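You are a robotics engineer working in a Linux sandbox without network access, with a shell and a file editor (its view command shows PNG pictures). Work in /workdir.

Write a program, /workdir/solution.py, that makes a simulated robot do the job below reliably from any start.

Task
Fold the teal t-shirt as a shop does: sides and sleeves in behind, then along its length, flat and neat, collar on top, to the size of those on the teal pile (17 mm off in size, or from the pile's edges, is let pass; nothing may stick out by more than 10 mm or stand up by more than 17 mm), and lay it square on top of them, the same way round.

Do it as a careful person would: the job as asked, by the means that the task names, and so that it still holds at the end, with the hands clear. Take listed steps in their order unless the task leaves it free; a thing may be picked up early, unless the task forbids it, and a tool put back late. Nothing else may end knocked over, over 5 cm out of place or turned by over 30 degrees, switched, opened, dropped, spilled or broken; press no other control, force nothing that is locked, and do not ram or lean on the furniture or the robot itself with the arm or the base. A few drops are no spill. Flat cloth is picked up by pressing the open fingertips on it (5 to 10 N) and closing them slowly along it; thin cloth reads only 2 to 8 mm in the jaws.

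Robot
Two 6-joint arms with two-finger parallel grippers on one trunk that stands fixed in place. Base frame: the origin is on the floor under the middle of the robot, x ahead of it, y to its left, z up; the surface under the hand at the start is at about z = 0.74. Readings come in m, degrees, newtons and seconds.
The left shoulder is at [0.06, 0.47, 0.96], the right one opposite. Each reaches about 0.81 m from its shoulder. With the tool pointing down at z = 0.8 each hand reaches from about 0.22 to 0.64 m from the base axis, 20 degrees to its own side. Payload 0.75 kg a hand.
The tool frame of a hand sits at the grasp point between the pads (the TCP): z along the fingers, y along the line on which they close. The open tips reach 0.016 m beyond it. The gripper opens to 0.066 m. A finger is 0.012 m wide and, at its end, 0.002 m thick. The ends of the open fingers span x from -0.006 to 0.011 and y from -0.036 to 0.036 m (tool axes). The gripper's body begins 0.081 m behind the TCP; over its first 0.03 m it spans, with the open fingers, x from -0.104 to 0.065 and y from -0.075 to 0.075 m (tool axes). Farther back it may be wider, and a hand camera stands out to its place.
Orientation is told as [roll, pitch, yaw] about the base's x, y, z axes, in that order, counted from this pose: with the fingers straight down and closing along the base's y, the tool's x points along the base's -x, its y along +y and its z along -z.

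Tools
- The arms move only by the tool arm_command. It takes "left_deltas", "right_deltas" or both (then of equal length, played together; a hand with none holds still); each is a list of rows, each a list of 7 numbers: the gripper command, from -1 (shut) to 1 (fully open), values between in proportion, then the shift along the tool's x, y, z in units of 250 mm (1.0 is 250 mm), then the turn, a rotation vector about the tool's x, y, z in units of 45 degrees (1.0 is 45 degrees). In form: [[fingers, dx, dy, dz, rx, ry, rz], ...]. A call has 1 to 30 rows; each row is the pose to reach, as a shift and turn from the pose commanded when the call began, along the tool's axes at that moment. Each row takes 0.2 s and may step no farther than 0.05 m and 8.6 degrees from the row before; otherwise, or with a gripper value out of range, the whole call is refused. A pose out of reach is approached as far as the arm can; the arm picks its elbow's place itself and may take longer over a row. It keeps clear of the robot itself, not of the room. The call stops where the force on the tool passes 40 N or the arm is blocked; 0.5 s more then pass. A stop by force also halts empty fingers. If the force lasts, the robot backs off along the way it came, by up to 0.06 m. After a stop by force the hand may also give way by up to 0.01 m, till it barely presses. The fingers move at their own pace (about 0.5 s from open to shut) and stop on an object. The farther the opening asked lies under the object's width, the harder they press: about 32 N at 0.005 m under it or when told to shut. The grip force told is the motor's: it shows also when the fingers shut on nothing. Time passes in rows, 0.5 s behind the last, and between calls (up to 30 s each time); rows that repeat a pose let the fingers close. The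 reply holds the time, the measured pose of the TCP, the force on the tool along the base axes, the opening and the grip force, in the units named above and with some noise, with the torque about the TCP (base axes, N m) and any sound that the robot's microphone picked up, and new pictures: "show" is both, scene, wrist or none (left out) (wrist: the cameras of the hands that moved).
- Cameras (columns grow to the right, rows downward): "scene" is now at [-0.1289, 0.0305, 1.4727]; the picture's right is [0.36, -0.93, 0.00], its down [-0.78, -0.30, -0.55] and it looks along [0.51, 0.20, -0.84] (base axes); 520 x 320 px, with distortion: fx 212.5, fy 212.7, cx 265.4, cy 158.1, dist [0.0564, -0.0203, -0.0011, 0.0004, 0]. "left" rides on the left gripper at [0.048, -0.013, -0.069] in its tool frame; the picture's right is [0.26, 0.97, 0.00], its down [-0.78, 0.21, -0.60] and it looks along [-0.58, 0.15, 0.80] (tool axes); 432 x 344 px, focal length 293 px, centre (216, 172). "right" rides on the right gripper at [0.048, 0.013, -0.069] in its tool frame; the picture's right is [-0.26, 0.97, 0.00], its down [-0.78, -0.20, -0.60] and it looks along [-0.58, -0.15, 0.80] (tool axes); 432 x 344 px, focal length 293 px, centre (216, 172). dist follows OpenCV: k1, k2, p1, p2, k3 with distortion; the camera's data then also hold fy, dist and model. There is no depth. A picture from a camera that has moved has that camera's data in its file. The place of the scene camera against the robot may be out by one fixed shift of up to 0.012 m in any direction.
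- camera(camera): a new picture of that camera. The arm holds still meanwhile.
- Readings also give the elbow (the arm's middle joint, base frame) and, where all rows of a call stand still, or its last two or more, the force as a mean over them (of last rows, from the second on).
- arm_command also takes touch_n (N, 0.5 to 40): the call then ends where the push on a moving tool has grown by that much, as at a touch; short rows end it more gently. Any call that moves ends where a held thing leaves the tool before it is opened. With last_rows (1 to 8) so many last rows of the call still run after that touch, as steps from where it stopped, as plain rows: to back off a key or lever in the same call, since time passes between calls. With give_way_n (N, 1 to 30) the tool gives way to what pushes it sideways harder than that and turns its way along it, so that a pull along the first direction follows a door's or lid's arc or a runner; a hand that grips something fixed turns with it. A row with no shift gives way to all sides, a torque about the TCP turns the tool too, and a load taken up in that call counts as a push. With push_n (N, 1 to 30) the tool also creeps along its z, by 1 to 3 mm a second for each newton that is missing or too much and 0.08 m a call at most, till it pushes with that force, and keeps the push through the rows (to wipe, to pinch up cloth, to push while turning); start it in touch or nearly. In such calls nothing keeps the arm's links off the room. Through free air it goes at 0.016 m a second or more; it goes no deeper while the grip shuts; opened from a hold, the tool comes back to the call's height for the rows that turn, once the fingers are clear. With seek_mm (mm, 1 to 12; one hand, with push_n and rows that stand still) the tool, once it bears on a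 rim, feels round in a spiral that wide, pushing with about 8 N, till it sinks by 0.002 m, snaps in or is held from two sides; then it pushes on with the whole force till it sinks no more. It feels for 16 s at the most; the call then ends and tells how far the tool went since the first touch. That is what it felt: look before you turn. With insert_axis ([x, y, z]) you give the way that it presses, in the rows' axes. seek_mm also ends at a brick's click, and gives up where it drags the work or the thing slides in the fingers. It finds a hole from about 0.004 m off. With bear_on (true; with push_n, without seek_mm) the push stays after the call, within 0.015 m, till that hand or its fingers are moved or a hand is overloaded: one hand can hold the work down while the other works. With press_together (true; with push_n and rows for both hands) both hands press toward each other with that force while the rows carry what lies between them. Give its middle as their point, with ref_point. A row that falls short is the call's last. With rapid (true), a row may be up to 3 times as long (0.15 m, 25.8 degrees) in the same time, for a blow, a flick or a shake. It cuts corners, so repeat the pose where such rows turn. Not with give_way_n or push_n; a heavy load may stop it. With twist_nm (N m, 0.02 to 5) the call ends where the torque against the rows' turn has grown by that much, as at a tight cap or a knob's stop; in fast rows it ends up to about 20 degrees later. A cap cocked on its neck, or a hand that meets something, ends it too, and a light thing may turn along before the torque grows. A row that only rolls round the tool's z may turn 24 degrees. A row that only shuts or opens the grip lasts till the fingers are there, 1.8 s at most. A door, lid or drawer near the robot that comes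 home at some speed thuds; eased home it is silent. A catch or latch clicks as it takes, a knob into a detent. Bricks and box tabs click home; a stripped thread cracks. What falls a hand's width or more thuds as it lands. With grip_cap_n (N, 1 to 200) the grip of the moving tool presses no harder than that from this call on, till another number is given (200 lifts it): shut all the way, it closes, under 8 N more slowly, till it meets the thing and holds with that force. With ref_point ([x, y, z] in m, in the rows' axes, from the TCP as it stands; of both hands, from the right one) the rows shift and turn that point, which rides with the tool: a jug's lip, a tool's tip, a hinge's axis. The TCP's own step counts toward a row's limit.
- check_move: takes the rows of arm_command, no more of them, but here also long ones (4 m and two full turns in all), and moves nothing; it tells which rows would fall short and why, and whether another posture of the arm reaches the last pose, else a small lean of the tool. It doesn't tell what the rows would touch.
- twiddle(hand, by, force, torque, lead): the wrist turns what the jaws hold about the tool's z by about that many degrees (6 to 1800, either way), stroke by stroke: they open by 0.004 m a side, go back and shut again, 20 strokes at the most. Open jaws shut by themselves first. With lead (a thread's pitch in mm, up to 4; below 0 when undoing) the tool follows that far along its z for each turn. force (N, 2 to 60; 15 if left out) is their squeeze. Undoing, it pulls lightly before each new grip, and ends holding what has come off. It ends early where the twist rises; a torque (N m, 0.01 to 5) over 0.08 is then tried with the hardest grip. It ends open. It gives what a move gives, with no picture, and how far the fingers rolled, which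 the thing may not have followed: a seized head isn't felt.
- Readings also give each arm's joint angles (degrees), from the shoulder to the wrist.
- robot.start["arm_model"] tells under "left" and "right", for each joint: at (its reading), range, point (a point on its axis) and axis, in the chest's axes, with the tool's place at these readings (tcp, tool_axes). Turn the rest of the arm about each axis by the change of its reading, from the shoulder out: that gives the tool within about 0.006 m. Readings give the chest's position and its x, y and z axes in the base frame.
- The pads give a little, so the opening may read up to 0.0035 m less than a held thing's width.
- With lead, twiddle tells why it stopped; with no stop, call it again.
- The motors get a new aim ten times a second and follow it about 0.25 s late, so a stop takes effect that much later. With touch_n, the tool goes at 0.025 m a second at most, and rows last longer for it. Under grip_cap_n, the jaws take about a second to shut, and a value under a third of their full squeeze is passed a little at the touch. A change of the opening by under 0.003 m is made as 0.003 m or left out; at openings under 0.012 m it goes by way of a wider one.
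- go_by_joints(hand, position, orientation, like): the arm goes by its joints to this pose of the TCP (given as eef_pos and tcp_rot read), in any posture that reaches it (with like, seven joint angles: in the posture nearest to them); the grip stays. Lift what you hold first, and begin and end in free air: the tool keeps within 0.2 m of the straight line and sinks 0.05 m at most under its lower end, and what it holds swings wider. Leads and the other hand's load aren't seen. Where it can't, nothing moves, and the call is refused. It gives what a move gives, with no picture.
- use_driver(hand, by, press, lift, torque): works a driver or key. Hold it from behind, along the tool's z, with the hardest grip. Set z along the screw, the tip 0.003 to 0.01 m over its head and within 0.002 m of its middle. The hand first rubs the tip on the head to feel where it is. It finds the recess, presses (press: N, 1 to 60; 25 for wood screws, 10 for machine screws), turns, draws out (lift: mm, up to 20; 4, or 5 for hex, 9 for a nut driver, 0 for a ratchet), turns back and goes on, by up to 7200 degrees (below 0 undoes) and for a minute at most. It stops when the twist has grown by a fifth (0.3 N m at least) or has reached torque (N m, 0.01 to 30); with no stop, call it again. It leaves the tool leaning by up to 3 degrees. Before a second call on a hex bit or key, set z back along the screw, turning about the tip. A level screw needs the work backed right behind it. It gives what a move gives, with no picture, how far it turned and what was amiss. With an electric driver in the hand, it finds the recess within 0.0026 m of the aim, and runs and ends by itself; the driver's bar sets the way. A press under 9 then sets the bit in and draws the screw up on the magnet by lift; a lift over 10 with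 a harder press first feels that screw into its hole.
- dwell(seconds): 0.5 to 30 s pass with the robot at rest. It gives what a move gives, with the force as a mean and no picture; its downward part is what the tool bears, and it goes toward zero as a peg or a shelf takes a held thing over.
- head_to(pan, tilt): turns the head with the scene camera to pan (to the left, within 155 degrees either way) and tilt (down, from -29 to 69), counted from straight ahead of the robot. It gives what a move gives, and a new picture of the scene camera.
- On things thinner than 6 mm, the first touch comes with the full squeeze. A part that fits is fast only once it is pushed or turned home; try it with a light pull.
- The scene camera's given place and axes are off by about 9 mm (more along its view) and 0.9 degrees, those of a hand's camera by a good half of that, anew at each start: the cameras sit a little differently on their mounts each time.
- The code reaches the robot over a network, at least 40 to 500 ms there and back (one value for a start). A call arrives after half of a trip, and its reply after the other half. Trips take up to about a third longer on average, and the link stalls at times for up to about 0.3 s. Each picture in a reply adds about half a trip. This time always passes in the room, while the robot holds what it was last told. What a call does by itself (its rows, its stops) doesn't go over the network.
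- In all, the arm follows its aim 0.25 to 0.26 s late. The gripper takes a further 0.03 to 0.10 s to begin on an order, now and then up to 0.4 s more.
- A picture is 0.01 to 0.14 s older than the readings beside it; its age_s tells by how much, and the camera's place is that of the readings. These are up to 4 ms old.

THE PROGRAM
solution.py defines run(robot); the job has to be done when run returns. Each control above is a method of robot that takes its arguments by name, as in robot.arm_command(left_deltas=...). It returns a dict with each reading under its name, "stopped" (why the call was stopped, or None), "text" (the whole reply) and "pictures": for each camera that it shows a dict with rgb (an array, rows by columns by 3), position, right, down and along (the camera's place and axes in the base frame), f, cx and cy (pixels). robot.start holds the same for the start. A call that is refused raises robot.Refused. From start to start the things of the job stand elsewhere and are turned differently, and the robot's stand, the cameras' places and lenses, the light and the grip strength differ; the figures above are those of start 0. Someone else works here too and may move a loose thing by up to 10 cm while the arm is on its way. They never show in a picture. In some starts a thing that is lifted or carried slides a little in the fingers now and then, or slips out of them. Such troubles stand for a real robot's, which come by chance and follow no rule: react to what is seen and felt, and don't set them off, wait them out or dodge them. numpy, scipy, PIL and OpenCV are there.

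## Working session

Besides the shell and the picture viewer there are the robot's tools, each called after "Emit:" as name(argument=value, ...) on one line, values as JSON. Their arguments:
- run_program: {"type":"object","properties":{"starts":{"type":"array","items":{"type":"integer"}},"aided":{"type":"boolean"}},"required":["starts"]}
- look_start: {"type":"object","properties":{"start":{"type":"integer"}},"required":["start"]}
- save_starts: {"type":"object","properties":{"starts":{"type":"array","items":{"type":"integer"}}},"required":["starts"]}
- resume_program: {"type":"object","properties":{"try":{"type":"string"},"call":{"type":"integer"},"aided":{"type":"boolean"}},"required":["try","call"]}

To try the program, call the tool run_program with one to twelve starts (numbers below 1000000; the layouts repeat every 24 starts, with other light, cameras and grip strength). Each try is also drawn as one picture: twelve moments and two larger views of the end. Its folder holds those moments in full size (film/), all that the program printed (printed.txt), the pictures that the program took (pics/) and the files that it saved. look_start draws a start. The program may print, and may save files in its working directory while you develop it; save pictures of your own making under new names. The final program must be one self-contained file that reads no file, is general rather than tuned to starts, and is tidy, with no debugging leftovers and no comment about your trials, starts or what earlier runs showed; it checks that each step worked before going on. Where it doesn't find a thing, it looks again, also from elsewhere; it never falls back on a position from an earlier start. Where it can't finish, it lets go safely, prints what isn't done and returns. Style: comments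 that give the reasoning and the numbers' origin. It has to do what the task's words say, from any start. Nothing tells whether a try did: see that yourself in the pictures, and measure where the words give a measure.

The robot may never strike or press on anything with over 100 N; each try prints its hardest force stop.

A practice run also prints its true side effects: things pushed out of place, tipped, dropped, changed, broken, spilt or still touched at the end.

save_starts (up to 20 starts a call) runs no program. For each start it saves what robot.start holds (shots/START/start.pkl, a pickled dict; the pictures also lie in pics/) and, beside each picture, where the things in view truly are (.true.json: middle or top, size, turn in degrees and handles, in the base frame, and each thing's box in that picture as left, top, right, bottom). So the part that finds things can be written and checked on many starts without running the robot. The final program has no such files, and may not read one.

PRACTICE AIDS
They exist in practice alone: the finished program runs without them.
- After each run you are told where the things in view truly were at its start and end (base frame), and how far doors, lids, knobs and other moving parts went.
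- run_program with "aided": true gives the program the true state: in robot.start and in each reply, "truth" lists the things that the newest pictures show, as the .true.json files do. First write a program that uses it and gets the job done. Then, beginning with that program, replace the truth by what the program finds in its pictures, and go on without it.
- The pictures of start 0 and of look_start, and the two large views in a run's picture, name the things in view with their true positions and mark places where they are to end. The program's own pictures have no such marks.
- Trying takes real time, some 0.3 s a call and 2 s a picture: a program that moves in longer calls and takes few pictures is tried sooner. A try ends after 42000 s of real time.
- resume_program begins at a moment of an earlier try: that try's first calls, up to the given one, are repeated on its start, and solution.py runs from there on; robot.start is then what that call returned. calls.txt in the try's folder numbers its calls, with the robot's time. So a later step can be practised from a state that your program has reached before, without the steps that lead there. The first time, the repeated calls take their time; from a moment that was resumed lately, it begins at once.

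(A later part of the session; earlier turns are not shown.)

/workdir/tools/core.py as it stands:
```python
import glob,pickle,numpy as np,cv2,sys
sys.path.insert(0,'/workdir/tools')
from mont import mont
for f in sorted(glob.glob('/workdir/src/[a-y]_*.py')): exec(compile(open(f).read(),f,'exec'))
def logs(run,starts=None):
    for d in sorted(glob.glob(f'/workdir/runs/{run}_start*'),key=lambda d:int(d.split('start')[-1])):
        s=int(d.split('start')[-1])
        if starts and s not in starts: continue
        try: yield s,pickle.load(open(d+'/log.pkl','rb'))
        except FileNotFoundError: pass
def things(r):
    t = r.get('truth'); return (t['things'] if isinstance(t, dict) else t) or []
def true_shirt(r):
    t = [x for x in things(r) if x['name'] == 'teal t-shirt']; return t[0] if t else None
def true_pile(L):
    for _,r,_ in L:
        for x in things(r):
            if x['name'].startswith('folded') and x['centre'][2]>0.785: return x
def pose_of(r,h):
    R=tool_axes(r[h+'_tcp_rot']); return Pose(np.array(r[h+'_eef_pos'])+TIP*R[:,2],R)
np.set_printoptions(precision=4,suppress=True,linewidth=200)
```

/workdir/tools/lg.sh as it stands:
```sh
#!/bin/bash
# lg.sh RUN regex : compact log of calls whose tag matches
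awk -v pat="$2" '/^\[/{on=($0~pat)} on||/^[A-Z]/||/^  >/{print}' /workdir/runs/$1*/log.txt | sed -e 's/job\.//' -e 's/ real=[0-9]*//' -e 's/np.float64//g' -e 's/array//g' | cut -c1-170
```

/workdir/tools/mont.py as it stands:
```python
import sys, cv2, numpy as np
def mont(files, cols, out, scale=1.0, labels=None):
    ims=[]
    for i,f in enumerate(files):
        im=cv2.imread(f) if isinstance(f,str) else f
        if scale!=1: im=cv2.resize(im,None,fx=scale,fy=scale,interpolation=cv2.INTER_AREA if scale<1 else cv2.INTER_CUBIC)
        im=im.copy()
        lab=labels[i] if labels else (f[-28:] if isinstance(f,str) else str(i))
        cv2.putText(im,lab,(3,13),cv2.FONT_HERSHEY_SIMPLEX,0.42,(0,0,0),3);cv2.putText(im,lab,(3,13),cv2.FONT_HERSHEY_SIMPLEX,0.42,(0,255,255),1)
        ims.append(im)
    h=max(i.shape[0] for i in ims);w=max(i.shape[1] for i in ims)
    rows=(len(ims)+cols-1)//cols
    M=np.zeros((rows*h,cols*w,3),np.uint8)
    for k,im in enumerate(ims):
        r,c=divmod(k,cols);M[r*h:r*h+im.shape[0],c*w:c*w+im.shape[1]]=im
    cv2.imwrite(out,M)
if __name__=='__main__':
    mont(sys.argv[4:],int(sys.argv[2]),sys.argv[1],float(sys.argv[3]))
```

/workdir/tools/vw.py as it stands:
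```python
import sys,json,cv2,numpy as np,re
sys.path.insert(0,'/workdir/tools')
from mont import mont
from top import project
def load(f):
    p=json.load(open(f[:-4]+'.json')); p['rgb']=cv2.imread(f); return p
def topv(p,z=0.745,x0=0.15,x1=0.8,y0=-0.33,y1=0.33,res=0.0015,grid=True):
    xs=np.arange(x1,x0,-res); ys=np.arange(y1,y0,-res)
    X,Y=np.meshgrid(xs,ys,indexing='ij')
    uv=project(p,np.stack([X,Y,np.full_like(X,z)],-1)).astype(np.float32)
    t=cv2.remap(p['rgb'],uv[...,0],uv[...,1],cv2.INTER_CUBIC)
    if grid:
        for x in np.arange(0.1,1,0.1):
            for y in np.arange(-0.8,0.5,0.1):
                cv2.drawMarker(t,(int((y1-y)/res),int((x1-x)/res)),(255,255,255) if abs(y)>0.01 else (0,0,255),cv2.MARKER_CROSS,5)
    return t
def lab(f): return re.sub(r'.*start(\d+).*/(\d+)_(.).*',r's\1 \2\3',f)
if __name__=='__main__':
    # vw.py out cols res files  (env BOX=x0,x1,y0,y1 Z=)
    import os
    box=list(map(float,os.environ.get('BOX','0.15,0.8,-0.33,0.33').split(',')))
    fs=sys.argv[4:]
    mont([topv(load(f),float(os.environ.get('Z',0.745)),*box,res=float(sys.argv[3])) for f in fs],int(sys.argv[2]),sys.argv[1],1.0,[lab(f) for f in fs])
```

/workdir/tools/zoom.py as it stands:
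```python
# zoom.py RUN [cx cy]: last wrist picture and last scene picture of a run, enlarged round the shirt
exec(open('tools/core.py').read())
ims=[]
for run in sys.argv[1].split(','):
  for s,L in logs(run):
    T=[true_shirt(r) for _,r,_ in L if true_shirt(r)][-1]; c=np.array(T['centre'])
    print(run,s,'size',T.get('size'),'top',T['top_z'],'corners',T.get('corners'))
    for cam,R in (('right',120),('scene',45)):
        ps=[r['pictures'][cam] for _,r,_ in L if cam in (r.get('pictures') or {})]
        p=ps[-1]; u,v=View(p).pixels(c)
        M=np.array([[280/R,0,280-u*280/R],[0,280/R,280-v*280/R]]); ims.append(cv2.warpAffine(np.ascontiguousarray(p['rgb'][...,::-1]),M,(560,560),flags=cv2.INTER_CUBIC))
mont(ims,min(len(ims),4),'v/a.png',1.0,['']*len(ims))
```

```bash
cd /workdir; tools/lg.sh 063 'stage|fetch|turn_onto|scan' | cut -c1-200; python3 tools/zoom.py 063
```

```text
  > body_frame -> F(0.408,0.257,-96.8) 0.4421
  > corner_close_up left [0.6055, 0.233] -> [0.6037 0.2125]
  > corner_close_up right [0.5247, -0.0947] -> [ 0.5278 -0.0957]
  > rectangle -> F(0.365,0.113,-89.3) 0.4441 0.1845
  > corner_close_up left [0.2835, -0.104] -> [ 0.2699 -0.1132]
  > corner_close_up right [0.4536, -0.0976] -> [ 0.4518 -0.1003]
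GRIPS [0.2214, -0.0816] [0.2004, 0.0717] 0.44413675016719256 0.18445656935173896 0.027445903813932537
COLLAR F(0.369,0.100,-90.5) [([ 0.29583788, -0.07190749]), ([0.28564174, 0.07676797])]
END [([ 0.04816309, -0.0777854 ]), ([0.06544281, 0.08213021])] [(0.7849444127228006), (0.7701373853185549)]
  > rectangle -> F(0.379,-0.015,-85.6) 0.2247 0.2053
[21] stage.slide.press both t=131.9  
     left tip [0.4308, 0.0318, 0.7663] [-2.2, -17.8, -44.4] err [6, 2, -4] F [0.5, -0.6, -0.8] gap 0.0  
     right tip [0.3334, -0.0661, 0.768] [17.0, 3.1, -44.9] err [1, -5, -2] F [0.6, 0.3, 0.4] gap 0.0  
     shirt [[0.398, 0.065, 0.747], [0.326, 0.058, 0.746], [0.407, 0.002, 0.751], [0.324, 0.003, 0.752]] [0.363, 0.083, 0.742] 0.778
[22] stage.slide.press! both t=137.5  
     left tip [0.3149, 0.1185, 0.7497] [-18.8, 7.2, 54.8] err [23, -11, -20] F [4.3, -1.6, 10.2] gap 0.0  
     right tip [0.4203, 0.0337, 0.7499] [-0.3, -17.0, 54.8] err [2, -7, -20] F [-3.4, -4.8, 2.5] gap 0.0  
     shirt [[0.283, 0.083, 0.747], [0.296, 0.01, 0.746], [0.348, 0.094, 0.749], [0.352, 0.012, 0.752]] [0.267, 0.047, 0.742] 0.777
[23] stage.slide.press.stand_back both t=141.2  
     left tip [0.2959, 0.4449, 1.1118] [-0.2, -22.5, -20.4] err [-4, -5, -8] F [-2.0, -0.4, -1.5] gap 0.066  
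     right tip [0.3004, -0.4491, 1.1114] [1.3, -24.5, 20.0] err [0, 1, -9] F [0.1, 0.1, -0.9] gap 0.066  
     shirt [[0.281, 0.083, 0.747], [0.295, 0.01, 0.746], [0.346, 0.096, 0.749], [0.35, 0.012, 0.752]] [0.266, 0.047, 0.742] 0.777
  > folded -> F(0.423,-0.643,-22.4)
[26] fetch_pile.slide.press right t=151.1  
     right tip [0.4282, -0.6362, 0.814] [1.1, 0.3, -21.6] err [6, 7, 0] F [0.3, -0.6, 0.6] gap 0.0  
     shirt [[0.281, 0.083, 0.747], [0.295, 0.01, 0.746], [0.346, 0.096, 0.749], [0.35, 0.012, 0.752]] [0.266, 0.047, 0.742] 0.777
[27] fetch_pile.slide.press! right t=157.6  
     right tip [0.4071, -0.1861, 0.7952] [0.3, -0.3, -22.7] err [7, -6, -19] F [-1.5, -5.7, 10.7] gap 0.0  
     shirt [[0.281, 0.083, 0.747], [0.295, 0.01, 0.746], [0.346, 0.096, 0.749], [0.35, 0.012, 0.752]] [0.266, 0.047, 0.742] 0.777
[28] fetch_pile.slide.press.stand_back right t=160.4  
     right tip [0.2943, -0.444, 1.1069] [1.2, -24.0, 20.1] err [-6, 6, -13] F [0.0, -0.1, -0.6] gap 0.066  
     shirt [[0.281, 0.083, 0.747], [0.295, 0.01, 0.746], [0.346, 0.096, 0.749], [0.35, 0.012, 0.752]] [0.266, 0.047, 0.742] 0.777
  > folded -> F(0.405,-0.195,-20.3)
[29] fetch_pile.slide.press both t=164.2  
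     left tip [0.4158, -0.1322, 0.805] [-21.7, -24.5, -15.9] err [-12, 2, -9] F [-4.4, 8.5, 10.2] gap 0.0  
     right tip [0.3802, -0.2465, 0.8125] [14.7, -10.2, -21.1] err [-2, 9, -2] F [0.2, 0.2, 0.8] gap 0.0  
     shirt [[0.281, 0.083, 0.747], [0.295, 0.01, 0.746], [0.346, 0.096, 0.749], [0.35, 0.012, 0.752]] [0.266, 0.047, 0.742] 0.777
[30] fetch_pile.slide.press! both t=167.8  
     left tip [0.3876, -0.1133, 0.7997] [-19.1, -9.5, 2.8] err [-10, -4, -14] F [0.0, 0.5, 4.9] gap 0.0  
     right tip [0.3968, -0.2335, 0.7987] [10.3, -15.2, 1.3] err [-6, 17, -15] F [-2.9, 1.8, 5.7] gap 0.0  
     shirt [[0.281, 0.083, 0.747], [0.295, 0.01, 0.746], [0.346, 0.096, 0.749], [0.35, 0.012, 0.752]] [0.266, 0.047, 0.742] 0.777
[31] fetch_pile.slide.press.stand_back both t=171.5  
     left tip [0.2971, 0.446, 1.1151] [-0.3, -23.0, -19.4] err [-3, -4, -5] F [-0.3, -0.3, -1.7] gap 0.066  
     right tip [0.3027, -0.4522, 1.1136] [0.4, -23.9, 19.6] err [3, -2, -6] F [0.1, 0.6, -1.5] gap 0.066  
     shirt [[0.281, 0.083, 0.747], [0.295, 0.01, 0.746], [0.346, 0.096, 0.749], [0.35, 0.012, 0.752]] [0.266, 0.047, 0.742] 0.777
  > folded -> F(0.402,-0.174,-0.4)
SLABS fetched [(0.4, -0.178, 0.0)]
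  > rectangle -> F(0.373,0.070,7.5) 0.2397 0.1964
[32] turn_onto_pile both t=175.8  
     left tip [0.302, -0.0924, 0.8516] [0.8, 11.8, 89.7] err [0, 6, -13] F [-1.7, 4.2, 0.0] gap 0.066  
     right tip [0.3068, -0.2518, 0.8675] [0.2, 13.4, -90.1] err [6, -3, 3] F [0.9, 0.3, 0.7] gap 0.066  
     shirt [[0.281, 0.083, 0.747], [0.295, 0.01, 0.746], [0.346, 0.096, 0.749], [0.35, 0.012, 0.752]] [0.266, 0.047, 0.742] 0.777
  > corner_close_up left [0.288, -0.0836] -> [ 0.2862 -0.0992]
  > corner_close_up right [0.2866, -0.2636] -> [ 0.2882 -0.2644]
GOAL F(0.287,-0.182,-0.4) F(0.287,-0.174,-0.4)
[33] turn_onto_pile.pinch both t=179.0  
     left tip [0.4609, 0.1529, 0.82] [4.5, 13.1, 98.8] err [-6, 0, -2] F [0.5, -1.0, 0.9] gap 0.066  
     right tip [0.4893, 0.0111, 0.8165] [-5.9, 42.8, -86.6] err [5, -3, -5] F [-0.2, 0.4, 1.6] gap 0.066  
     shirt [[0.281, 0.083, 0.747], [0.295, 0.01, 0.746], [0.346, 0.096, 0.749], [0.35, 0.012, 0.752]] [0.266, 0.047, 0.742] 0.777
  > corner_close_up left [0.4718, 0.1734] -> [0.4682 0.1692]
  > corner_close_up right [0.4953, -0.0051] -> [ 0.4935 -0.0153]
[34] turn_onto_pile.pinch both t=180.1  
     left tip [0.4626, 0.1518, 0.7631] [4.9, 12.9, 99.0] err [-6, 2, -3] F [0.4, 0.3, 0.2] gap 0.045  
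     right tip [0.4884, 0.0065, 0.7865] [-3.6, 44.3, -84.6] err [8, 6, 18] F [-0.5, 0.4, 16.6] gap 0.045  
     shirt [[0.281, 0.083, 0.747], [0.295, 0.01, 0.746], [0.346, 0.096, 0.749], [0.35, 0.012, 0.752]] [0.266, 0.047, 0.742] 0.775
[35] turn_onto_pile.pinch both t=181.3 stopped in row 1 (right hand): the force on the tool passed its limit at 50 N (the readings are from after the stop); the commanded
     left tip [0.4621, 0.1519, 0.7514] [5.1, 12.8, 99.1] err [-6, 3, -2] F [0.7, 0.1, 0.6] gap 0.0452  
     right tip [0.4939, 0.0071, 0.7923] [-3.0, 45.9, -85.2] err [17, 15, 57] F [-2.6, -3.1, 7.9] gap 0.045  
     shirt [[0.281, 0.085, 0.747], [0.295, 0.01, 0.746], [0.347, 0.096, 0.749], [0.35, 0.012, 0.752]] [0.266, 0.047, 0.742] 0.776
[36] turn_onto_pile.pinch! both t=189.5  
     left tip [0.472, 0.1435, 0.75] [3.3, 14.6, 98.5] err [4, -5, -4] F [-2.3, 1.6, 7.1] gap 0.006  
     right tip [0.4784, -0.0016, 0.7901] [0.7, 46.1, -79.4] err [2, 5, 54] F [4.3, 8.3, 15.0] gap 0.0  
     shirt [[0.295, 0.101, 0.747], [0.3, 0.021, 0.746], [0.36, 0.101, 0.749], [0.355, 0.017, 0.752]] [0.275, 0.061, 0.742] 0.774
[37] turn_onto_pile.pinch right t=190.9  
     right tip [0.4783, -0.0085, 0.7882] [-1.5, 45.3, -81.6] err [0, -7, -14] F [3.9, 6.5, 10.0] gap 0.02  
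     shirt [[0.295, 0.101, 0.747], [0.3, 0.021, 0.746], [0.36, 0.101, 0.749], [0.355, 0.017, 0.752]] [0.275, 0.061, 0.742] 0.774
[38] turn_onto_pile.pinch right t=192.1  
     right tip [0.4861, -0.0232, 0.7898] [-13.6, 27.3, -92.0] err [6, -26, -32] F [-3.5, -2.1, 0.6] gap 0.066  
     shirt [[0.295, 0.101, 0.747], [0.3, 0.021, 0.746], [0.36, 0.101, 0.749], [0.355, 0.017, 0.752]] [0.275, 0.061, 0.742] 0.774
  > corner_close_up right [0.4935, -0.0153] -> [ 0.4964 -0.0189]
[39] turn_onto_pile.pinch right t=193.4  
     right tip [0.4846, -0.0094, 0.7613] [-13.6, 27.0, -91.6] err [6, -29, -32] F [-5.0, -3.9, 0.4] gap 0.045  
     shirt [[0.295, 0.101, 0.747], [0.3, 0.021, 0.746], [0.36, 0.101, 0.749], [0.355, 0.017, 0.752]] [0.275, 0.061, 0.742] 0.774
[40] turn_onto_pile.pinch right t=194.2  
     right tip [0.487, -0.0084, 0.7511] [-12.9, 27.2, -91.7] err [8, -30, -28] F [0.5, 0.8, 0.6] gap 0.045 !!slack -0.004 
     shirt [[0.295, 0.101, 0.747], [0.3, 0.021, 0.746], [0.36, 0.101, 0.749], [0.355, 0.017, 0.753]] [0.275, 0.061, 0.742] 0.769
[41] turn_onto_pile.pinch! right t=195.4  ['right hand out of reach, approached as far as the arm can: row 3 (row 3: joint 2 at its end (1 is at the shoulder); short by 0
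     right tip [0.4862, -0.0081, 0.7468] [-12.5, 27.3, -91.5] err [7, -30, -33] F [5.4, 4.0, 4.1] gap 0.045 !!slack -0.004 
     shirt [[0.295, 0.101, 0.747], [0.3, 0.021, 0.747], [0.36, 0.101, 0.749], [0.355, 0.017, 0.753]] [0.275, 0.061, 0.742] 0.769
[42] turn_onto_pile.pinch right t=196.7  
     right tip [0.4824, -0.0097, 0.7462] [-13.6, 26.8, -91.9] err [-4, -2, -13] F [2.4, 1.7, 0.4] gap 0.02 !!slack -0.002 
     shirt [[0.296, 0.101, 0.747], [0.303, 0.019, 0.746], [0.361, 0.1, 0.749], [0.357, 0.017, 0.753]] [0.276, 0.06, 0.742] 0.77
[43] turn_onto_pile.pinch right t=197.8  
     right tip [0.4754, 0.0003, 0.806] [-3.1, 25.3, -83.9] err [-4, 1, -16] F [2.8, 3.3, -1.3] gap 0.066  
     shirt [[0.296, 0.101, 0.747], [0.303, 0.02, 0.746], [0.361, 0.1, 0.749], [0.356, 0.017, 0.753]] [0.276, 0.06, 0.742] 0.773
  > corner_close_up right [0.4964, -0.0189] -> [ 0.4994 -0.0163]
[44] turn_onto_pile.pinch right t=199.1  
     right tip [0.4794, 0.0017, 0.777] [-2.2, 25.4, -82.7] err [-8, 5, -1] F [-2.0, -1.4, 0.9] gap 0.045  
     shirt [[0.296, 0.101, 0.747], [0.303, 0.02, 0.746], [0.361, 0.1, 0.749], [0.356, 0.017, 0.753]] [0.276, 0.06, 0.742] 0.773
[45] turn_onto_pile.pinch right t=199.9  
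     right tip [0.4821, -0.0019, 0.7513] [-2.3, 25.4, -82.8] err [-9, 4, -1] F [-2.9, -2.6, 1.4] gap 0.045  
     shirt [[0.296, 0.101, 0.747], [0.303, 0.02, 0.746], [0.361, 0.1, 0.749], [0.356, 0.017, 0.753]] [0.276, 0.06, 0.742] 0.77
[46] turn_onto_pile.pinch! right t=203.3  
     right tip [0.4887, 0.0069, 0.7443] [-1.6, 26.7, -83.3] err [-2, 12, -8] F [-4.2, -5.1, 9.3] gap 0.0068  
     shirt [[0.3, 0.094, 0.747], [0.317, 0.008, 0.748], [0.364, 0.097, 0.75], [0.369, 0.013, 0.755]] [0.283, 0.052, 0.742] 0.774
[47] turn_onto_pile.carry both t=206.9  
     left tip [0.5284, -0.111, 1.0376] [-44.8, 47.2, 65.0] err [-2, 2, -19] F [-2.7, 3.0, -1.8] gap 0.0044  
     right tip [0.5266, -0.249, 1.0361] [-2.0, 13.2, -91.0] err [-3, 5, -21] F [-0.8, 0.5, -1.0] gap 0.0062  
     shirt [[0.513, -0.17, 0.859], [0.501, -0.261, 0.861], [0.556, -0.175, 0.898], [0.515, -0.233, 0.907]] [0.571, -0.198, 0.833] 1.056
TELL hang [0.39, -0.192, 0.792] -95.0 [[81, -66, 72], [141, -85, 56], [181, 43, 56], [127, 102, 221]] 1.056
[48] turn_onto_pile.carry both t=209.2  
     left tip [0.3632, -0.1095, 0.8712] [-14.2, 14.7, 80.1] err [-3, 2, -11] F [-1.5, 4.6, -0.5] gap 0.0044  
     right tip [0.3628, -0.2529, 0.8737] [11.3, 11.9, -81.4] err [-2, 0, -8] F [2.0, 2.2, -0.8] gap 0.0062  
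     shirt [[0.491, -0.141, 0.807], [0.481, -0.262, 0.804], [0.489, -0.175, 0.816], [0.464, -0.217, 0.806]] [0.511, -0.186, 0.758] 0.892
TELL mid [0.39, -0.192, 0.792] -95.0 [[-28, -84, 57], [132, -87, -36], [131, 100, -38], [-41, 99, 52]] 0.892
[49] turn_onto_pile.carry both t=210.7  
     left tip [0.3141, -0.1092, 0.8162] [-14.6, 10.1, 79.2] err [6, 4, -20] F [2.6, -5.1, 1.1] gap 0.0046  
     right tip [0.305, -0.2516, 0.8276] [14.8, 11.0, -79.6] err [-1, 1, -6] F [1.6, 0.8, -0.8] gap 0.0062  
     shirt [[0.467, -0.146, 0.811], [0.446, -0.267, 0.812], [0.45, -0.179, 0.818], [0.437, -0.226, 0.81]] [0.511, -0.196, 0.793] 0.845
TELL down [0.39, -0.192, 0.792] -95.0 [[-82, -87, 19], [106, -102, -5], [114, 96, -6], [-83, 93, 20]] 0.845
[50] turn_onto_pile.let_go.stand_back both t=220.4  
     left tip [0.2977, 0.4491, 1.1096] [-1.0, -24.2, -19.5] err [-2, -1, -10] F [-1.1, -0.5, -1.5] gap 0.0656  
     right tip [0.2974, -0.4478, 1.109] [0.3, -24.3, 20.1] err [-3, 2, -11] F [0.3, 0.1, -1.0] gap 0.066  
     shirt [[0.468, -0.145, 0.81], [0.447, -0.267, 0.81], [0.452, -0.18, 0.818], [0.438, -0.226, 0.809]] [0.511, -0.197, 0.791] 0.839
TELL laid [0.39, -0.192, 0.792] -95.0 [[-93, -86, 16], [107, -102, -6], [114, 95, -9], [-97, 92, 13]] 0.839
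  > folded -> F(0.437,-0.190,-9.3)
SLABS laid [(0.39, -0.192, -5.0), (0.394, -0.2, -5.0)]
[51] scan right t=224.8  
     right tip [0.3438, -0.1723, 1.0479] [1.0, 36.7, -108.0] err [-2, 1, -5] F [0.5, 0.2, 0.9] gap 0.066  
     shirt [[0.468, -0.145, 0.81], [0.447, -0.267, 0.81], [0.452, -0.18, 0.818], [0.438, -0.226, 0.809]] [0.511, -0.197, 0.791] 0.839
[52] scan right t=226.3  
     right tip [0.4141, -0.1969, 1.0425] [-0.2, 36.2, -108.7] err [-8, 3, -11] F [-2.1, -1.0, -1.8] gap 0.066  
     shirt [[0.468, -0.145, 0.81], [0.447, -0.267, 0.81], [0.452, -0.18, 0.818], [0.438, -0.226, 0.809]] [0.511, -0.197, 0.791] 0.839
[53] scan.stand_back both t=230.3  
     left tip [0.2978, 0.4491, 1.1121] [-0.8, -24.5, -19.6] err [-2, -1, -8] F [-0.2, -0.3, -0.9] gap 0.0656  
     right tip [0.2969, -0.4475, 1.1147] [0.2, -25.0, 20.1] err [-3, 2, -5] F [0.8, -0.3, 0.5] gap 0.066  
     shirt [[0.468, -0.145, 0.81], [0.447, -0.267, 0.81], [0.452, -0.18, 0.818], [0.438, -0.226, 0.809]] [0.511, -0.197, 0.791] 0.839
063 7 size None top 0.839 corners [[0.29, -0.27, 0.818], [0.488, -0.303, 0.796], [0.512, -0.107, 0.793], [0.301, -0.092, 0.815]]
```

View /workdir/runs/063_start7/film.png

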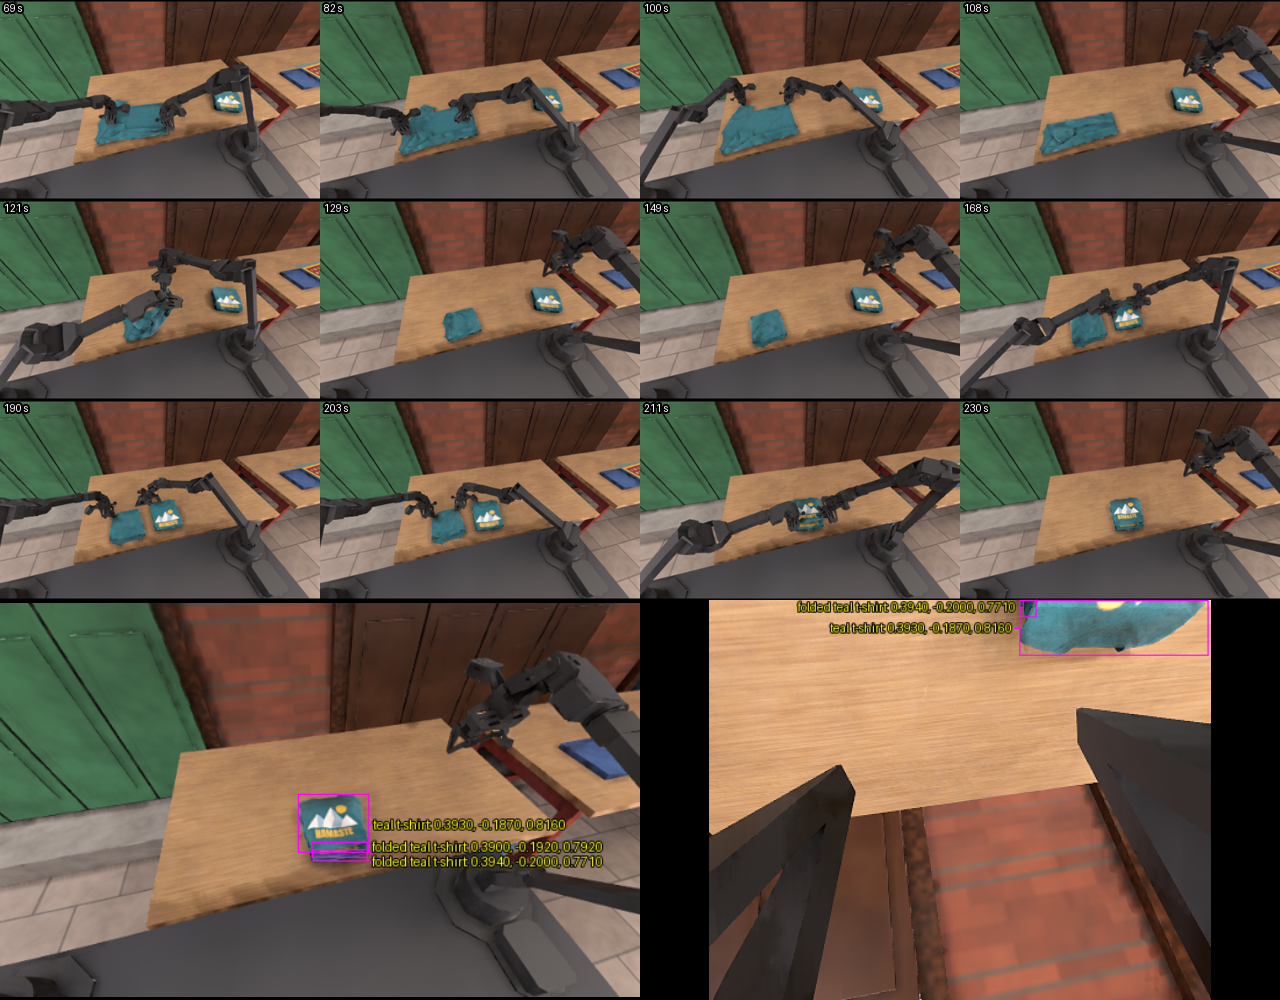

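```bash
cd /workdir && python3 tools/seq.py v/a.png 3 1.6 'r:look_down:0,r:scan:0,r:scan:1' 063
```

```text
(no output)
```

View /workdir/v/a.png

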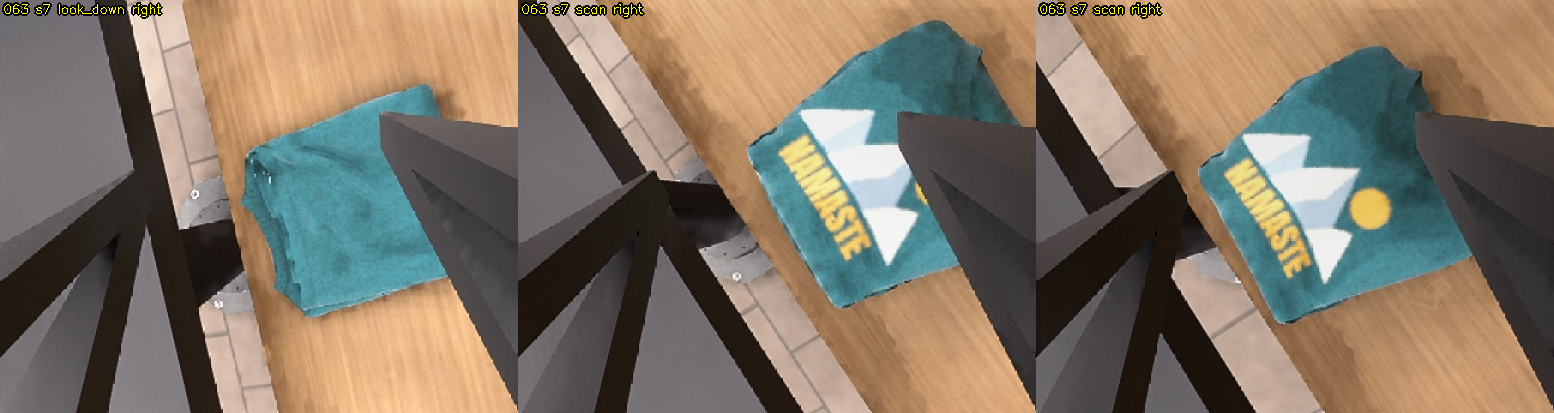

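```bash
cd /workdir && for s in 8 10 11; do echo "== $s"; grep -n -B12 -m1 TROUBLE runs/044_start$s/log.txt | cut -c1-190 | tail -13; done; BOX=0.16,0.80,-0.35,0.45 python3 tools/pics.py v/a.png 6 0.62 044 'top:fold_near_side.let_go:0' 
```

```text
== 8
60-     left tip [0.3609, 0.293, 0.7495] [-1.0, -14.6, -61.2] err [0, -1, -7] F [1.4, -1.0, -0.7] gap 0.0033  
61-     right tip [0.2746, -0.1357, 0.7583] [0.2, -15.6, 37.9] err [5, -1, 1] F [-0.1, 0.4, 0.6] gap 0.0036  
62-     shirt [[0.604, 0.224, 0.742], [0.562, -0.096, 0.747], [0.275, -0.152, 0.754], [0.408, 0.273, 0.741]] [0.448, 0.044, 0.746] 0.774
63-[16] job.spread.let_go.stand_back both t=43.0 real=388  
64-     left tip [0.2984, 0.4501, 1.1097] [-1.1, -24.0, -19.9] err [-2, 0, -10] F [-0.4, 0.1, -0.5] gap 0.066  
65-     right tip [0.2968, -0.4525, 1.1091] [0.7, -24.4, 19.7] err [-3, -2, -11] F [-1.1, 0.2, -1.9] gap 0.066  
66-     shirt [[0.604, 0.224, 0.742], [0.561, -0.096, 0.746], [0.284, -0.153, 0.748], [0.409, 0.272, 0.741]] [0.448, 0.045, 0.746] 0.761
67-[17] job.lay_crosswise.pinch both t=47.0 real=391  
68-     left tip [0.2755, -0.1327, 0.7738] [0.0, -18.4, -70.2] err [3, 4, -8] F [-1.0, 4.3, 0.5] gap 0.066  
69-     right tip [0.5514, -0.0809, 0.7754] [-0.2, -14.8, 19.9] err [-2, -5, -7] F [-3.1, -2.3, -0.3] gap 0.066  
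70-     shirt [[0.604, 0.224, 0.742], [0.561, -0.096, 0.746], [0.284, -0.153, 0.748], [0.409, 0.272, 0.741]] [0.448, 0.045, 0.746] 0.761
71-  > corner_close_up left [0.269, -0.1417] -> None
72:TROUBLE a corner is not where it was seen
== 10
193-     left tip [0.4159, 0.1164, 0.7606] [-7.8, -0.1, 8.0] err [-3, -3, 0] F [0.7, -0.3, 0.8] gap 0.0399  
194-     shirt [[0.41, -0.281, 0.75], [0.367, -0.283, 0.761], [0.384, 0.049, 0.762], [0.328, 0.036, 0.771]] [0.332, 0.121, 0.745] 0.772
195-[48] job.fold_length.pinch! left t=150.9 real=1219  
196-     left tip [0.4165, 0.1154, 0.7434] [-8.0, 0.0, 8.3] err [-2, -4, -17] F [-2.8, 3.2, 8.1] gap 0.0  
197-     shirt [[0.41, -0.281, 0.75], [0.367, -0.283, 0.761], [0.384, 0.049, 0.762], [0.328, 0.036, 0.771]] [0.333, 0.12, 0.746] 0.772
198-[49] job.fold_length.pinch left t=152.7 real=1249  
199-     left tip [0.4145, 0.1141, 0.7448] [-7.8, 0.4, 8.2] err [-2, -1, -11] F [2.3, -1.6, 2.1] gap 0.0197  
200-     shirt [[0.41, -0.278, 0.75], [0.368, -0.282, 0.761], [0.384, 0.052, 0.762], [0.328, 0.039, 0.77]] [0.33, 0.124, 0.745] 0.772
201-[50] job.fold_length.pinch left t=153.7 real=1267  
202-     left tip [0.4116, 0.1183, 0.7698] [-0.5, 0.7, 8.3] err [-2, 3, -12] F [-1.3, 0.8, -0.1] gap 0.0656  
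203-     shirt [[0.423, -0.251, 0.749], [0.383, -0.26, 0.76], [0.383, 0.071, 0.762], [0.328, 0.054, 0.77]] [0.326, 0.132, 0.746] 0.77
204-  > corner_close_up left [0.4321, 0.1299] -> None
205:TROUBLE a corner is not where it was seen
== 11
146-     shirt [[0.563, -0.259, 0.742], [0.35, -0.287, 0.761], [0.389, 0.052, 0.751], [0.578, 0.084, 0.749]] [0.326, 0.127, 0.742] 0.767
147-[36] job.fold_far_side.pinch! both t=111.2 real=837  
148-     left tip [0.585, 0.0504, 0.7489] [-2.4, -27.3, -57.9] err [-2, -12, -11] F [-4.3, 1.6, 6.6] gap 0.0032  
149-     right tip [0.5564, -0.2428, 0.7414] [-2.1, -0.4, -81.7] err [2, -14, -15] F [-0.6, -0.7, 5.5] gap 0.0  
150-     shirt [[0.57, -0.259, 0.745], [0.353, -0.283, 0.761], [0.401, 0.049, 0.75], [0.577, 0.072, 0.751]] [0.344, 0.128, 0.742] 0.766
151-[37] job.fold_far_side.pinch right t=112.8 real=858  
152-     right tip [0.5515, -0.2436, 0.7417] [-3.5, -0.5, -81.8] err [-5, -1, -12] F [0.4, 0.1, 0.4] gap 0.02  
153-     shirt [[0.555, -0.261, 0.744], [0.353, -0.283, 0.761], [0.401, 0.049, 0.75], [0.577, 0.072, 0.751]] [0.344, 0.128, 0.742] 0.766
154-[38] job.fold_far_side.pinch right t=113.7 real=870  
155-     right tip [0.5403, -0.2444, 0.7627] [-8.3, -0.6, -80.9] err [-9, -1, -19] F [0.8, 0.3, 0.1] gap 0.066  
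156-     shirt [[0.526, -0.266, 0.75], [0.353, -0.283, 0.761], [0.401, 0.049, 0.75], [0.577, 0.072, 0.751]] [0.344, 0.128, 0.742] 0.774
157-  > corner_close_up right [0.5616, -0.2557] -> None
158:TROUBLE a corner is not where it was seen
```

View /workdir/v/a.png

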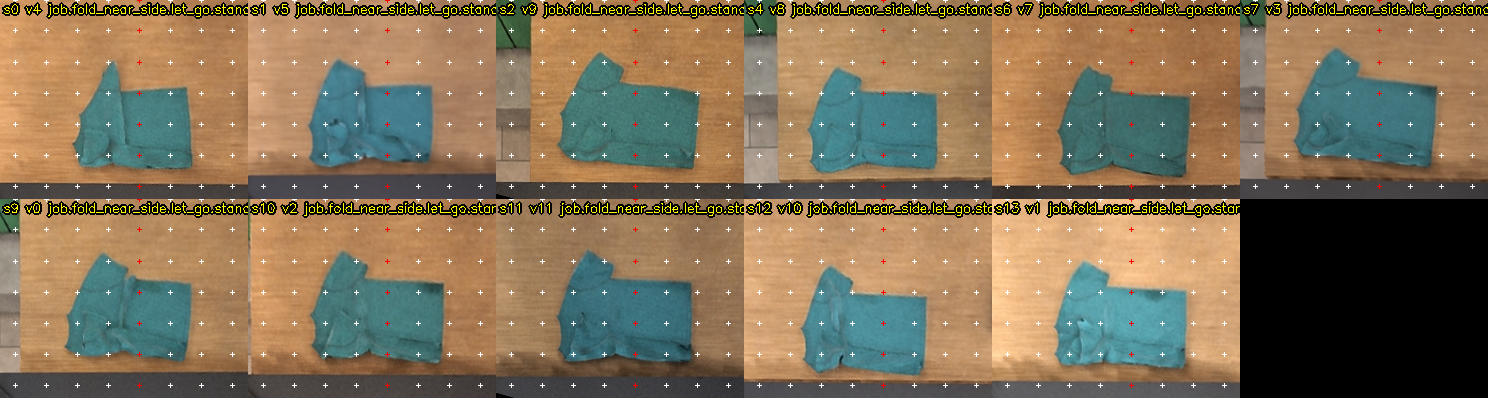

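```bash
cd /workdir && grep -h "^\[" runs/044_start0/log.txt | awk '{print $1,$2}' | sed -n 15,40p | tr '\n' ' '; BOX=0.16,0.76,-0.35,0.35 python3 tools/pics.py v/a.png 6 0.7 044 'top:spread.let_go:0,top:fold_near_side.let_go:0,top:smooth.*stand_back:0' 0,1,4,9,12,13
```

```text
[15] job.spread.pinch! [16] job.spread.carry [17] job.spread.carry [18] job.spread.carry [19] job.spread.let_go.stand_back [20] job.lay_crosswise.pinch [21] job.lay_crosswise.pinch [22] job.lay_crosswise.pinch [23] job.lay_crosswise.pinch! [24] job.lay_crosswise.carry [25] job.lay_crosswise.carry [26] job.lay_crosswise.carry [27] job.lay_crosswise.carry [28] job.fold_near_side.carry [29] job.fold_near_side.let_go.stand_back [30] job.smooth.press [31] job.smooth.press! [32] job.smooth.press.stand_back [33] job.fold_far_side.pinch [34] job.fold_far_side.pinch [35] job.fold_far_side.pinch [36] job.fold_far_side.pinch! [37] job.fold_far_side.carry [38] job.fold_far_side.let_go.stand_back [39] job.fold_length.pinch [40] job.fold_length.pinch 
```

View /workdir/v/a.png

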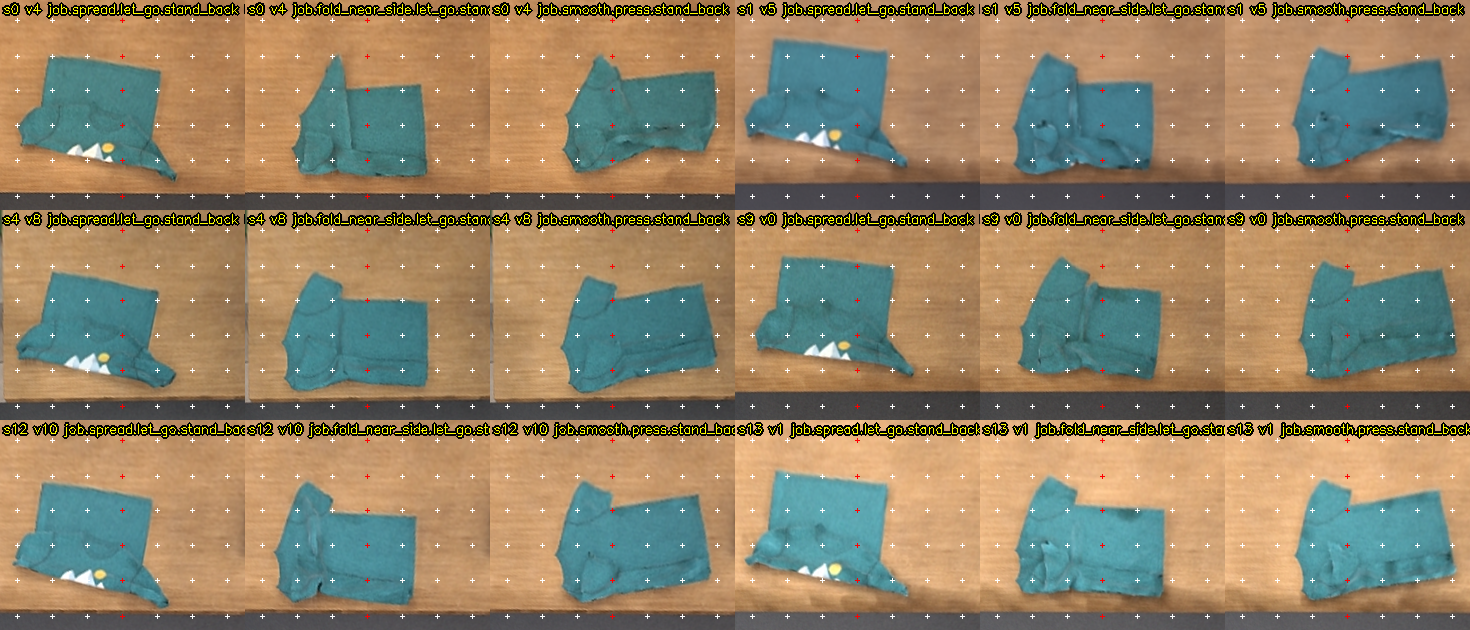

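```bash
cd /workdir && CROP=90,20,340,270 python3 tools/pics.py v/a.png 8 0.78 044 's:lay_crosswise.carry:0,s:lay_crosswise.carry:1,s:lay_crosswise.carry:2,s:lay_crosswise.carry:3' 0,1,2,7,9,12; for s in 0 1 2 7 9 12; do echo s$s; grep -A3 "lay_crosswise.pinch!\|lay_crosswise.carry" runs/044_start$s/log.txt | grep "left tip\|right tip" | sed -n '1,2p;9,10p' | cut -c1-130; done
```

```text
s0
     left tip [0.2636, -0.1477, 0.7426] [0.0, -17.8, -72.5] err [-4, -7, -15] F [-1.7, 4.0, 5.4] gap 0.0021  
     right tip [0.5528, -0.085, 0.7441] [0.4, -11.8, 19.8] err [0, 2, -13] F [-4.1, -2.2, 7.1] gap 0.0026  
     left tip [0.2519, 0.1665, 0.9237] [0.0, 0.5, -74.8] err [2, 1, -6] F [1.9, -3.1, -0.7] gap 0.0021  
     right tip [0.2778, -0.1465, 0.8544] [0.2, -0.5, -59.7] err [3, -1, -4] F [1.3, 0.5, -0.6] gap 0.0026  
s1
     left tip [0.2781, -0.1311, 0.7386] [0.3, -18.1, -71.2] err [4, -7, -30] F [-1.3, 4.2, 5.1] gap 0.0  
     right tip [0.5726, -0.072, 0.7451] [0.6, -18.6, 19.9] err [6, 4, -11] F [-2.6, -2.4, 6.9] gap 0.0027  
     right tip [0.4998, -0.1273, 1.1566] [42.3, 5.1, -58.1] err [0, 2, -20] F [0.8, 1.6, -0.1] gap 0.0026  
     left tip [0.7065, 0.1461, 1.1887] [66.2, -39.9, -101.0] err [6, -3, -21] F [2.5, -2.1, 0.7] gap 0.003 !!slack -0.006 
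s2
     left tip [0.2753, -0.127, 0.7428] [0.2, -16.0, -70.8] err [1, -5, -16] F [-0.6, 2.6, 6.0] gap 0.0022  
     right tip [0.5862, -0.0811, 0.744] [-0.1, -20.1, 20.1] err [5, 4, -14] F [-4.1, -2.8, 6.7] gap 0.0037  
     left tip [0.2522, 0.165, 0.9246] [-0.2, 0.9, -75.2] err [2, -1, -5] F [1.4, -1.0, -0.9] gap 0.0022  
     right tip [0.2803, -0.1484, 0.8555] [0.5, -0.1, -59.9] err [5, -2, -2] F [-0.3, 0.0, 0.7] gap 0.0034  
s7
     left tip [0.2625, -0.1665, 0.7457] [0.5, -20.0, -71.4] err [12, -2, -14] F [-0.9, 5.1, 6.6] gap 0.002  
     right tip [0.5586, -0.0851, 0.744] [0.0, -14.0, 19.9] err [4, 1, -13] F [-0.4, -0.4, 6.2] gap 0.0028  
     left tip [0.2493, 0.1644, 0.9213] [-0.3, 0.6, -75.7] err [-1, -1, -9] F [0.0, -0.9, -0.8] gap 0.0018  
     right tip [0.2756, -0.1459, 0.8556] [-0.2, -0.4, -60.0] err [1, 0, -2] F [1.8, 1.6, -0.6] gap 0.0024  
s9
     left tip [0.2742, -0.1571, 0.7482] [0.2, -20.2, -71.3] err [2, -5, -10] F [-1.3, 4.2, 6.1] gap 0.0034  
     right tip [0.5557, -0.0801, 0.7452] [0.3, -16.2, 19.3] err [11, -5, -9] F [-1.9, -1.4, 4.7] gap 0.0031  
     left tip [0.2515, 0.1643, 0.9224] [-0.3, 0.7, -75.4] err [1, -2, -8] F [1.3, -3.4, -0.4] gap 0.0031  
     right tip [0.2777, -0.1439, 0.859] [0.3, 0.1, -60.1] err [3, 2, 1] F [0.7, 3.1, 0.3] gap 0.0028  
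s12
     left tip [0.248, -0.155, 0.7423] [-0.4, -18.5, -73.4] err [3, -8, -8] F [-1.1, 5.3, 5.9] gap 0.0019  
     right tip [0.5422, -0.0874, 0.7422] [0.2, -8.7, 20.5] err [5, 5, -9] F [-2.2, -1.5, 5.9] gap 0.0019  
     left tip [0.2483, 0.1688, 0.9222] [0.1, 0.5, -75.8] err [-2, 3, -8] F [2.1, -2.5, -0.3] gap 0.0019  
     right tip [0.2752, -0.1454, 0.8541] [0.3, -0.3, -60.0] err [0, 0, -4] F [0.0, 1.5, 0.1] gap 0.0016  
```

View /workdir/v/a.png

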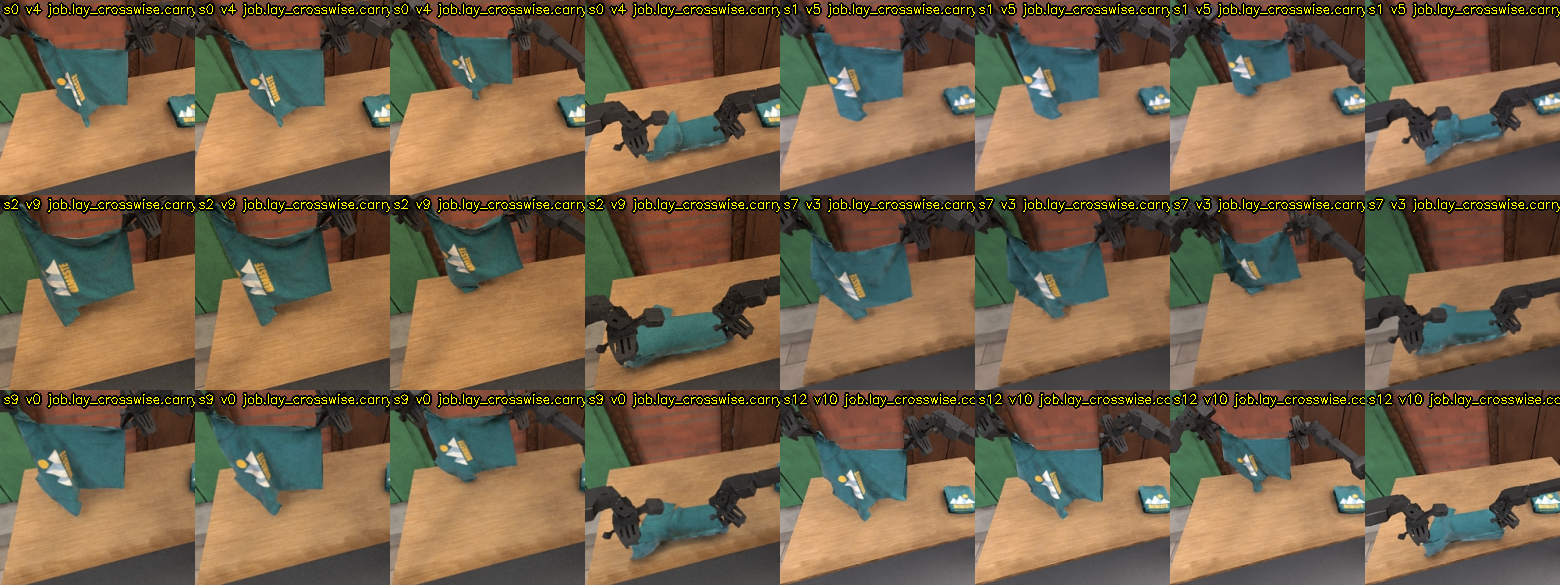

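```bash
cd /workdir && cat exp/params.txt | cut -c1-200 | head -20; grep -n "span" exp/*.py | cut -c1-260 | head -20; python3 - <<'E'
exec(open('tools/core.py').read())
for s,L in logs('044'):
    for t,r,c in L:
        if 'lay_crosswise.carry' in t:
            T=true_shirt(r); l=pose_of(r,'left').tip; rt=pose_of(r,'right').tip; oc=np.array(T['own_corners'])
            print(s,'cuff corner - tip',np.round(1000*(oc[2]-l)),'hem',np.round(1000*(oc[1]-rt)),'span',round(np.linalg.norm(l-rt),3),'corners',round(np.linalg.norm(oc[2]-oc[1]),3),'far',round(np.linalg.norm(oc[3]-oc[0]),3),'neck',T['neck'],r['left_finger_gap']); break
E
```

```text
pass
exp/e9.py:25:    oc=oc_of(b); O,a,u=fit([(0.435,0.1625),(0.095,0.245)],[oc[0],oc[3]]); say('frame',O,a,'span',np.linalg.norm(oc[0]-oc[3]))
exp/e9.py:34:    oc=oc_of(b); O,a,u=fit([(0.435,0.1625),(0.095,0.245)],[oc[0],oc[3]]); say('frame',O,a,'span',np.linalg.norm(oc[0]-oc[3]))
exp/f2.py:1:P=dict(deep=0.006,out=12,roll=4,open=0.04,back=0.0,short=0.0,lean=0,sweep=0.03,span=0.33,tilt=0.0,pull=0.008,push=5); P['raise']=0.18
exp/f3.py:1:P=dict(deep=0.006,out=12,roll=4,open=0.04,back=0.04,short=0.0,lean=20,sweep=0.02,span=0.33,tilt=0.0,pull=0.035,push=6); P['raise']=0.24
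exp/f4.py:4:    def hanging(x=0.5,height=0.52,lean=45,low=0.083,span=0.33,yaw=0,y=0.01,roll=0):
exp/f4.py:5:        half=math.sqrt(span**2-low**2)/2
exp/f4.py:15:      'narrow':lambda:(do('narrow',hanging(span=0.25)),do('back',H)),
exp/f4.py:16:      'wide':lambda:(do('wide',hanging(span=0.37)),do('back',H)),
exp/g1.py:1:P=dict(span=0.33,cuff=0.006,pull=0.025,short=0.0,pre=-20)
exp/g1.py:4:    if k%2: P.update(span=0.315)
exp/g2.py:1:P=dict(span=0.315,span2=0.315,cuff=0.006,pull=0.025,psi=-80,fold=0.0895,hemfold=0.072,flean=16,back=0.12,beyond=0.033,bite=0.008,high=0.16,lean=15,end=0.006)
exp/g2.py:6:    if k%2: P.update(span=0.29,span2=0.305)
exp/h4.py:1:P=dict(bite=0.008,high=0.16,lean=15,end=0.008,span=0.315)
exp/n2.py:1:P=dict(span=0.315,span2=0.315,cuff=0.006,pull=0.025,fold=0.0895,hemfold=0.072,flean=16,fcuff=0.006,fhigh=0.022,fsweep=0.035,bite=0.010,lat=0.014,lpitch=26,back=0.195,short=0.018,sweep=0.03,stack=0.012,cbite=0.02,clat=0.024,copen=0.05,cend=0.045,cle
exp/n3.py:1:P=dict(span=0.315,span2=0.315,cuff=0.006,pull=0.025,fold=0.0895,hemfold=0.072,flean=16,fcuff=0.006,fhigh=0.022,fsweep=0.035,bite=0.010,lat=0.014,lpitch=26,back=0.195,short=0.018,sweep=0.03,stack=0.015,cbite=0.034,clat=0.03,copen=0.056,cend=0.045,cl
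exp/p1.py:1:P=dict(span=0.315,span2=0.315,cuff=0.006,pull=0.025,fold=0.0875,hemfold=0.07,flean=16,fcuff=0.006,fhigh=0.022,fsweep=0.035,bite=0.010,lat=0.014,lpitch=26,back=0.195,short=0.028,sweep=0.03,hemroll=7,end=0.018,out=0.225,lean=15)
0 cuff corner - tip [  0.   2. -10.] hem [ 3. -3. -7.] span 0.315 corners 0.319 far 0.231 neck [0.567, 0.178, 0.994] 0.0021
1 cuff corner - tip [ 11. -15.  15.] hem [ 1. -7. -0.] span 0.293 corners 0.291 far 0.293 neck [0.526, 0.151, 1.017] 0.0032
2 cuff corner - tip [  3. -17.   4.] hem [-3.  7.  1.] span 0.294 corners 0.272 far 0.342 neck [0.59, 0.17, 1.006] 0.0022
4 cuff corner - tip [ 2. -6. -1.] hem [ 3. -7. -2.] span 0.308 corners 0.31 far 0.287 neck [0.54, 0.198, 1.011] 0.0027
6 cuff corner - tip [ 5. -1. -6.] hem [-6. -4. -4.] span 0.289 corners 0.291 far 0.314 neck [0.551, 0.183, 0.998] 0.0028
7 cuff corner - tip [  2.  17. -12.] hem [-0. -9.  2.] span 0.288 corners 0.308 far 0.347 neck [0.53, 0.235, 0.993] 0.002
9 cuff corner - tip [  2.  10. -11.] hem [ 0.  1. -3.] span 0.306 corners 0.313 far 0.257 neck [0.545, 0.178, 1.016] 0.0034
10 cuff corner - tip [-2.  7.  1.] hem [ 2. -3. -4.] span 0.312 corners 0.323 far 0.275 neck [0.55, 0.068, 1.042] 0.0027
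11 cuff corner - tip [ -6.  22. -13.] hem [ 2. -7. -9.] span 0.289 corners 0.315 far 0.327 neck [0.547, 0.236, 0.987] 0.0018
12 cuff corner - tip [ 2. -1.  2.] hem [-11.  -4.  -8.] span 0.318 corners 0.324 far 0.268 neck [0.537, 0.219, 0.996] 0.0019
13 cuff corner - tip [-3. 12. -4.] hem [ 2.  0. -6.] span 0.288 corners 0.3 far 0.324 neck [0.542, 0.233, 1.017] 0.0025
```

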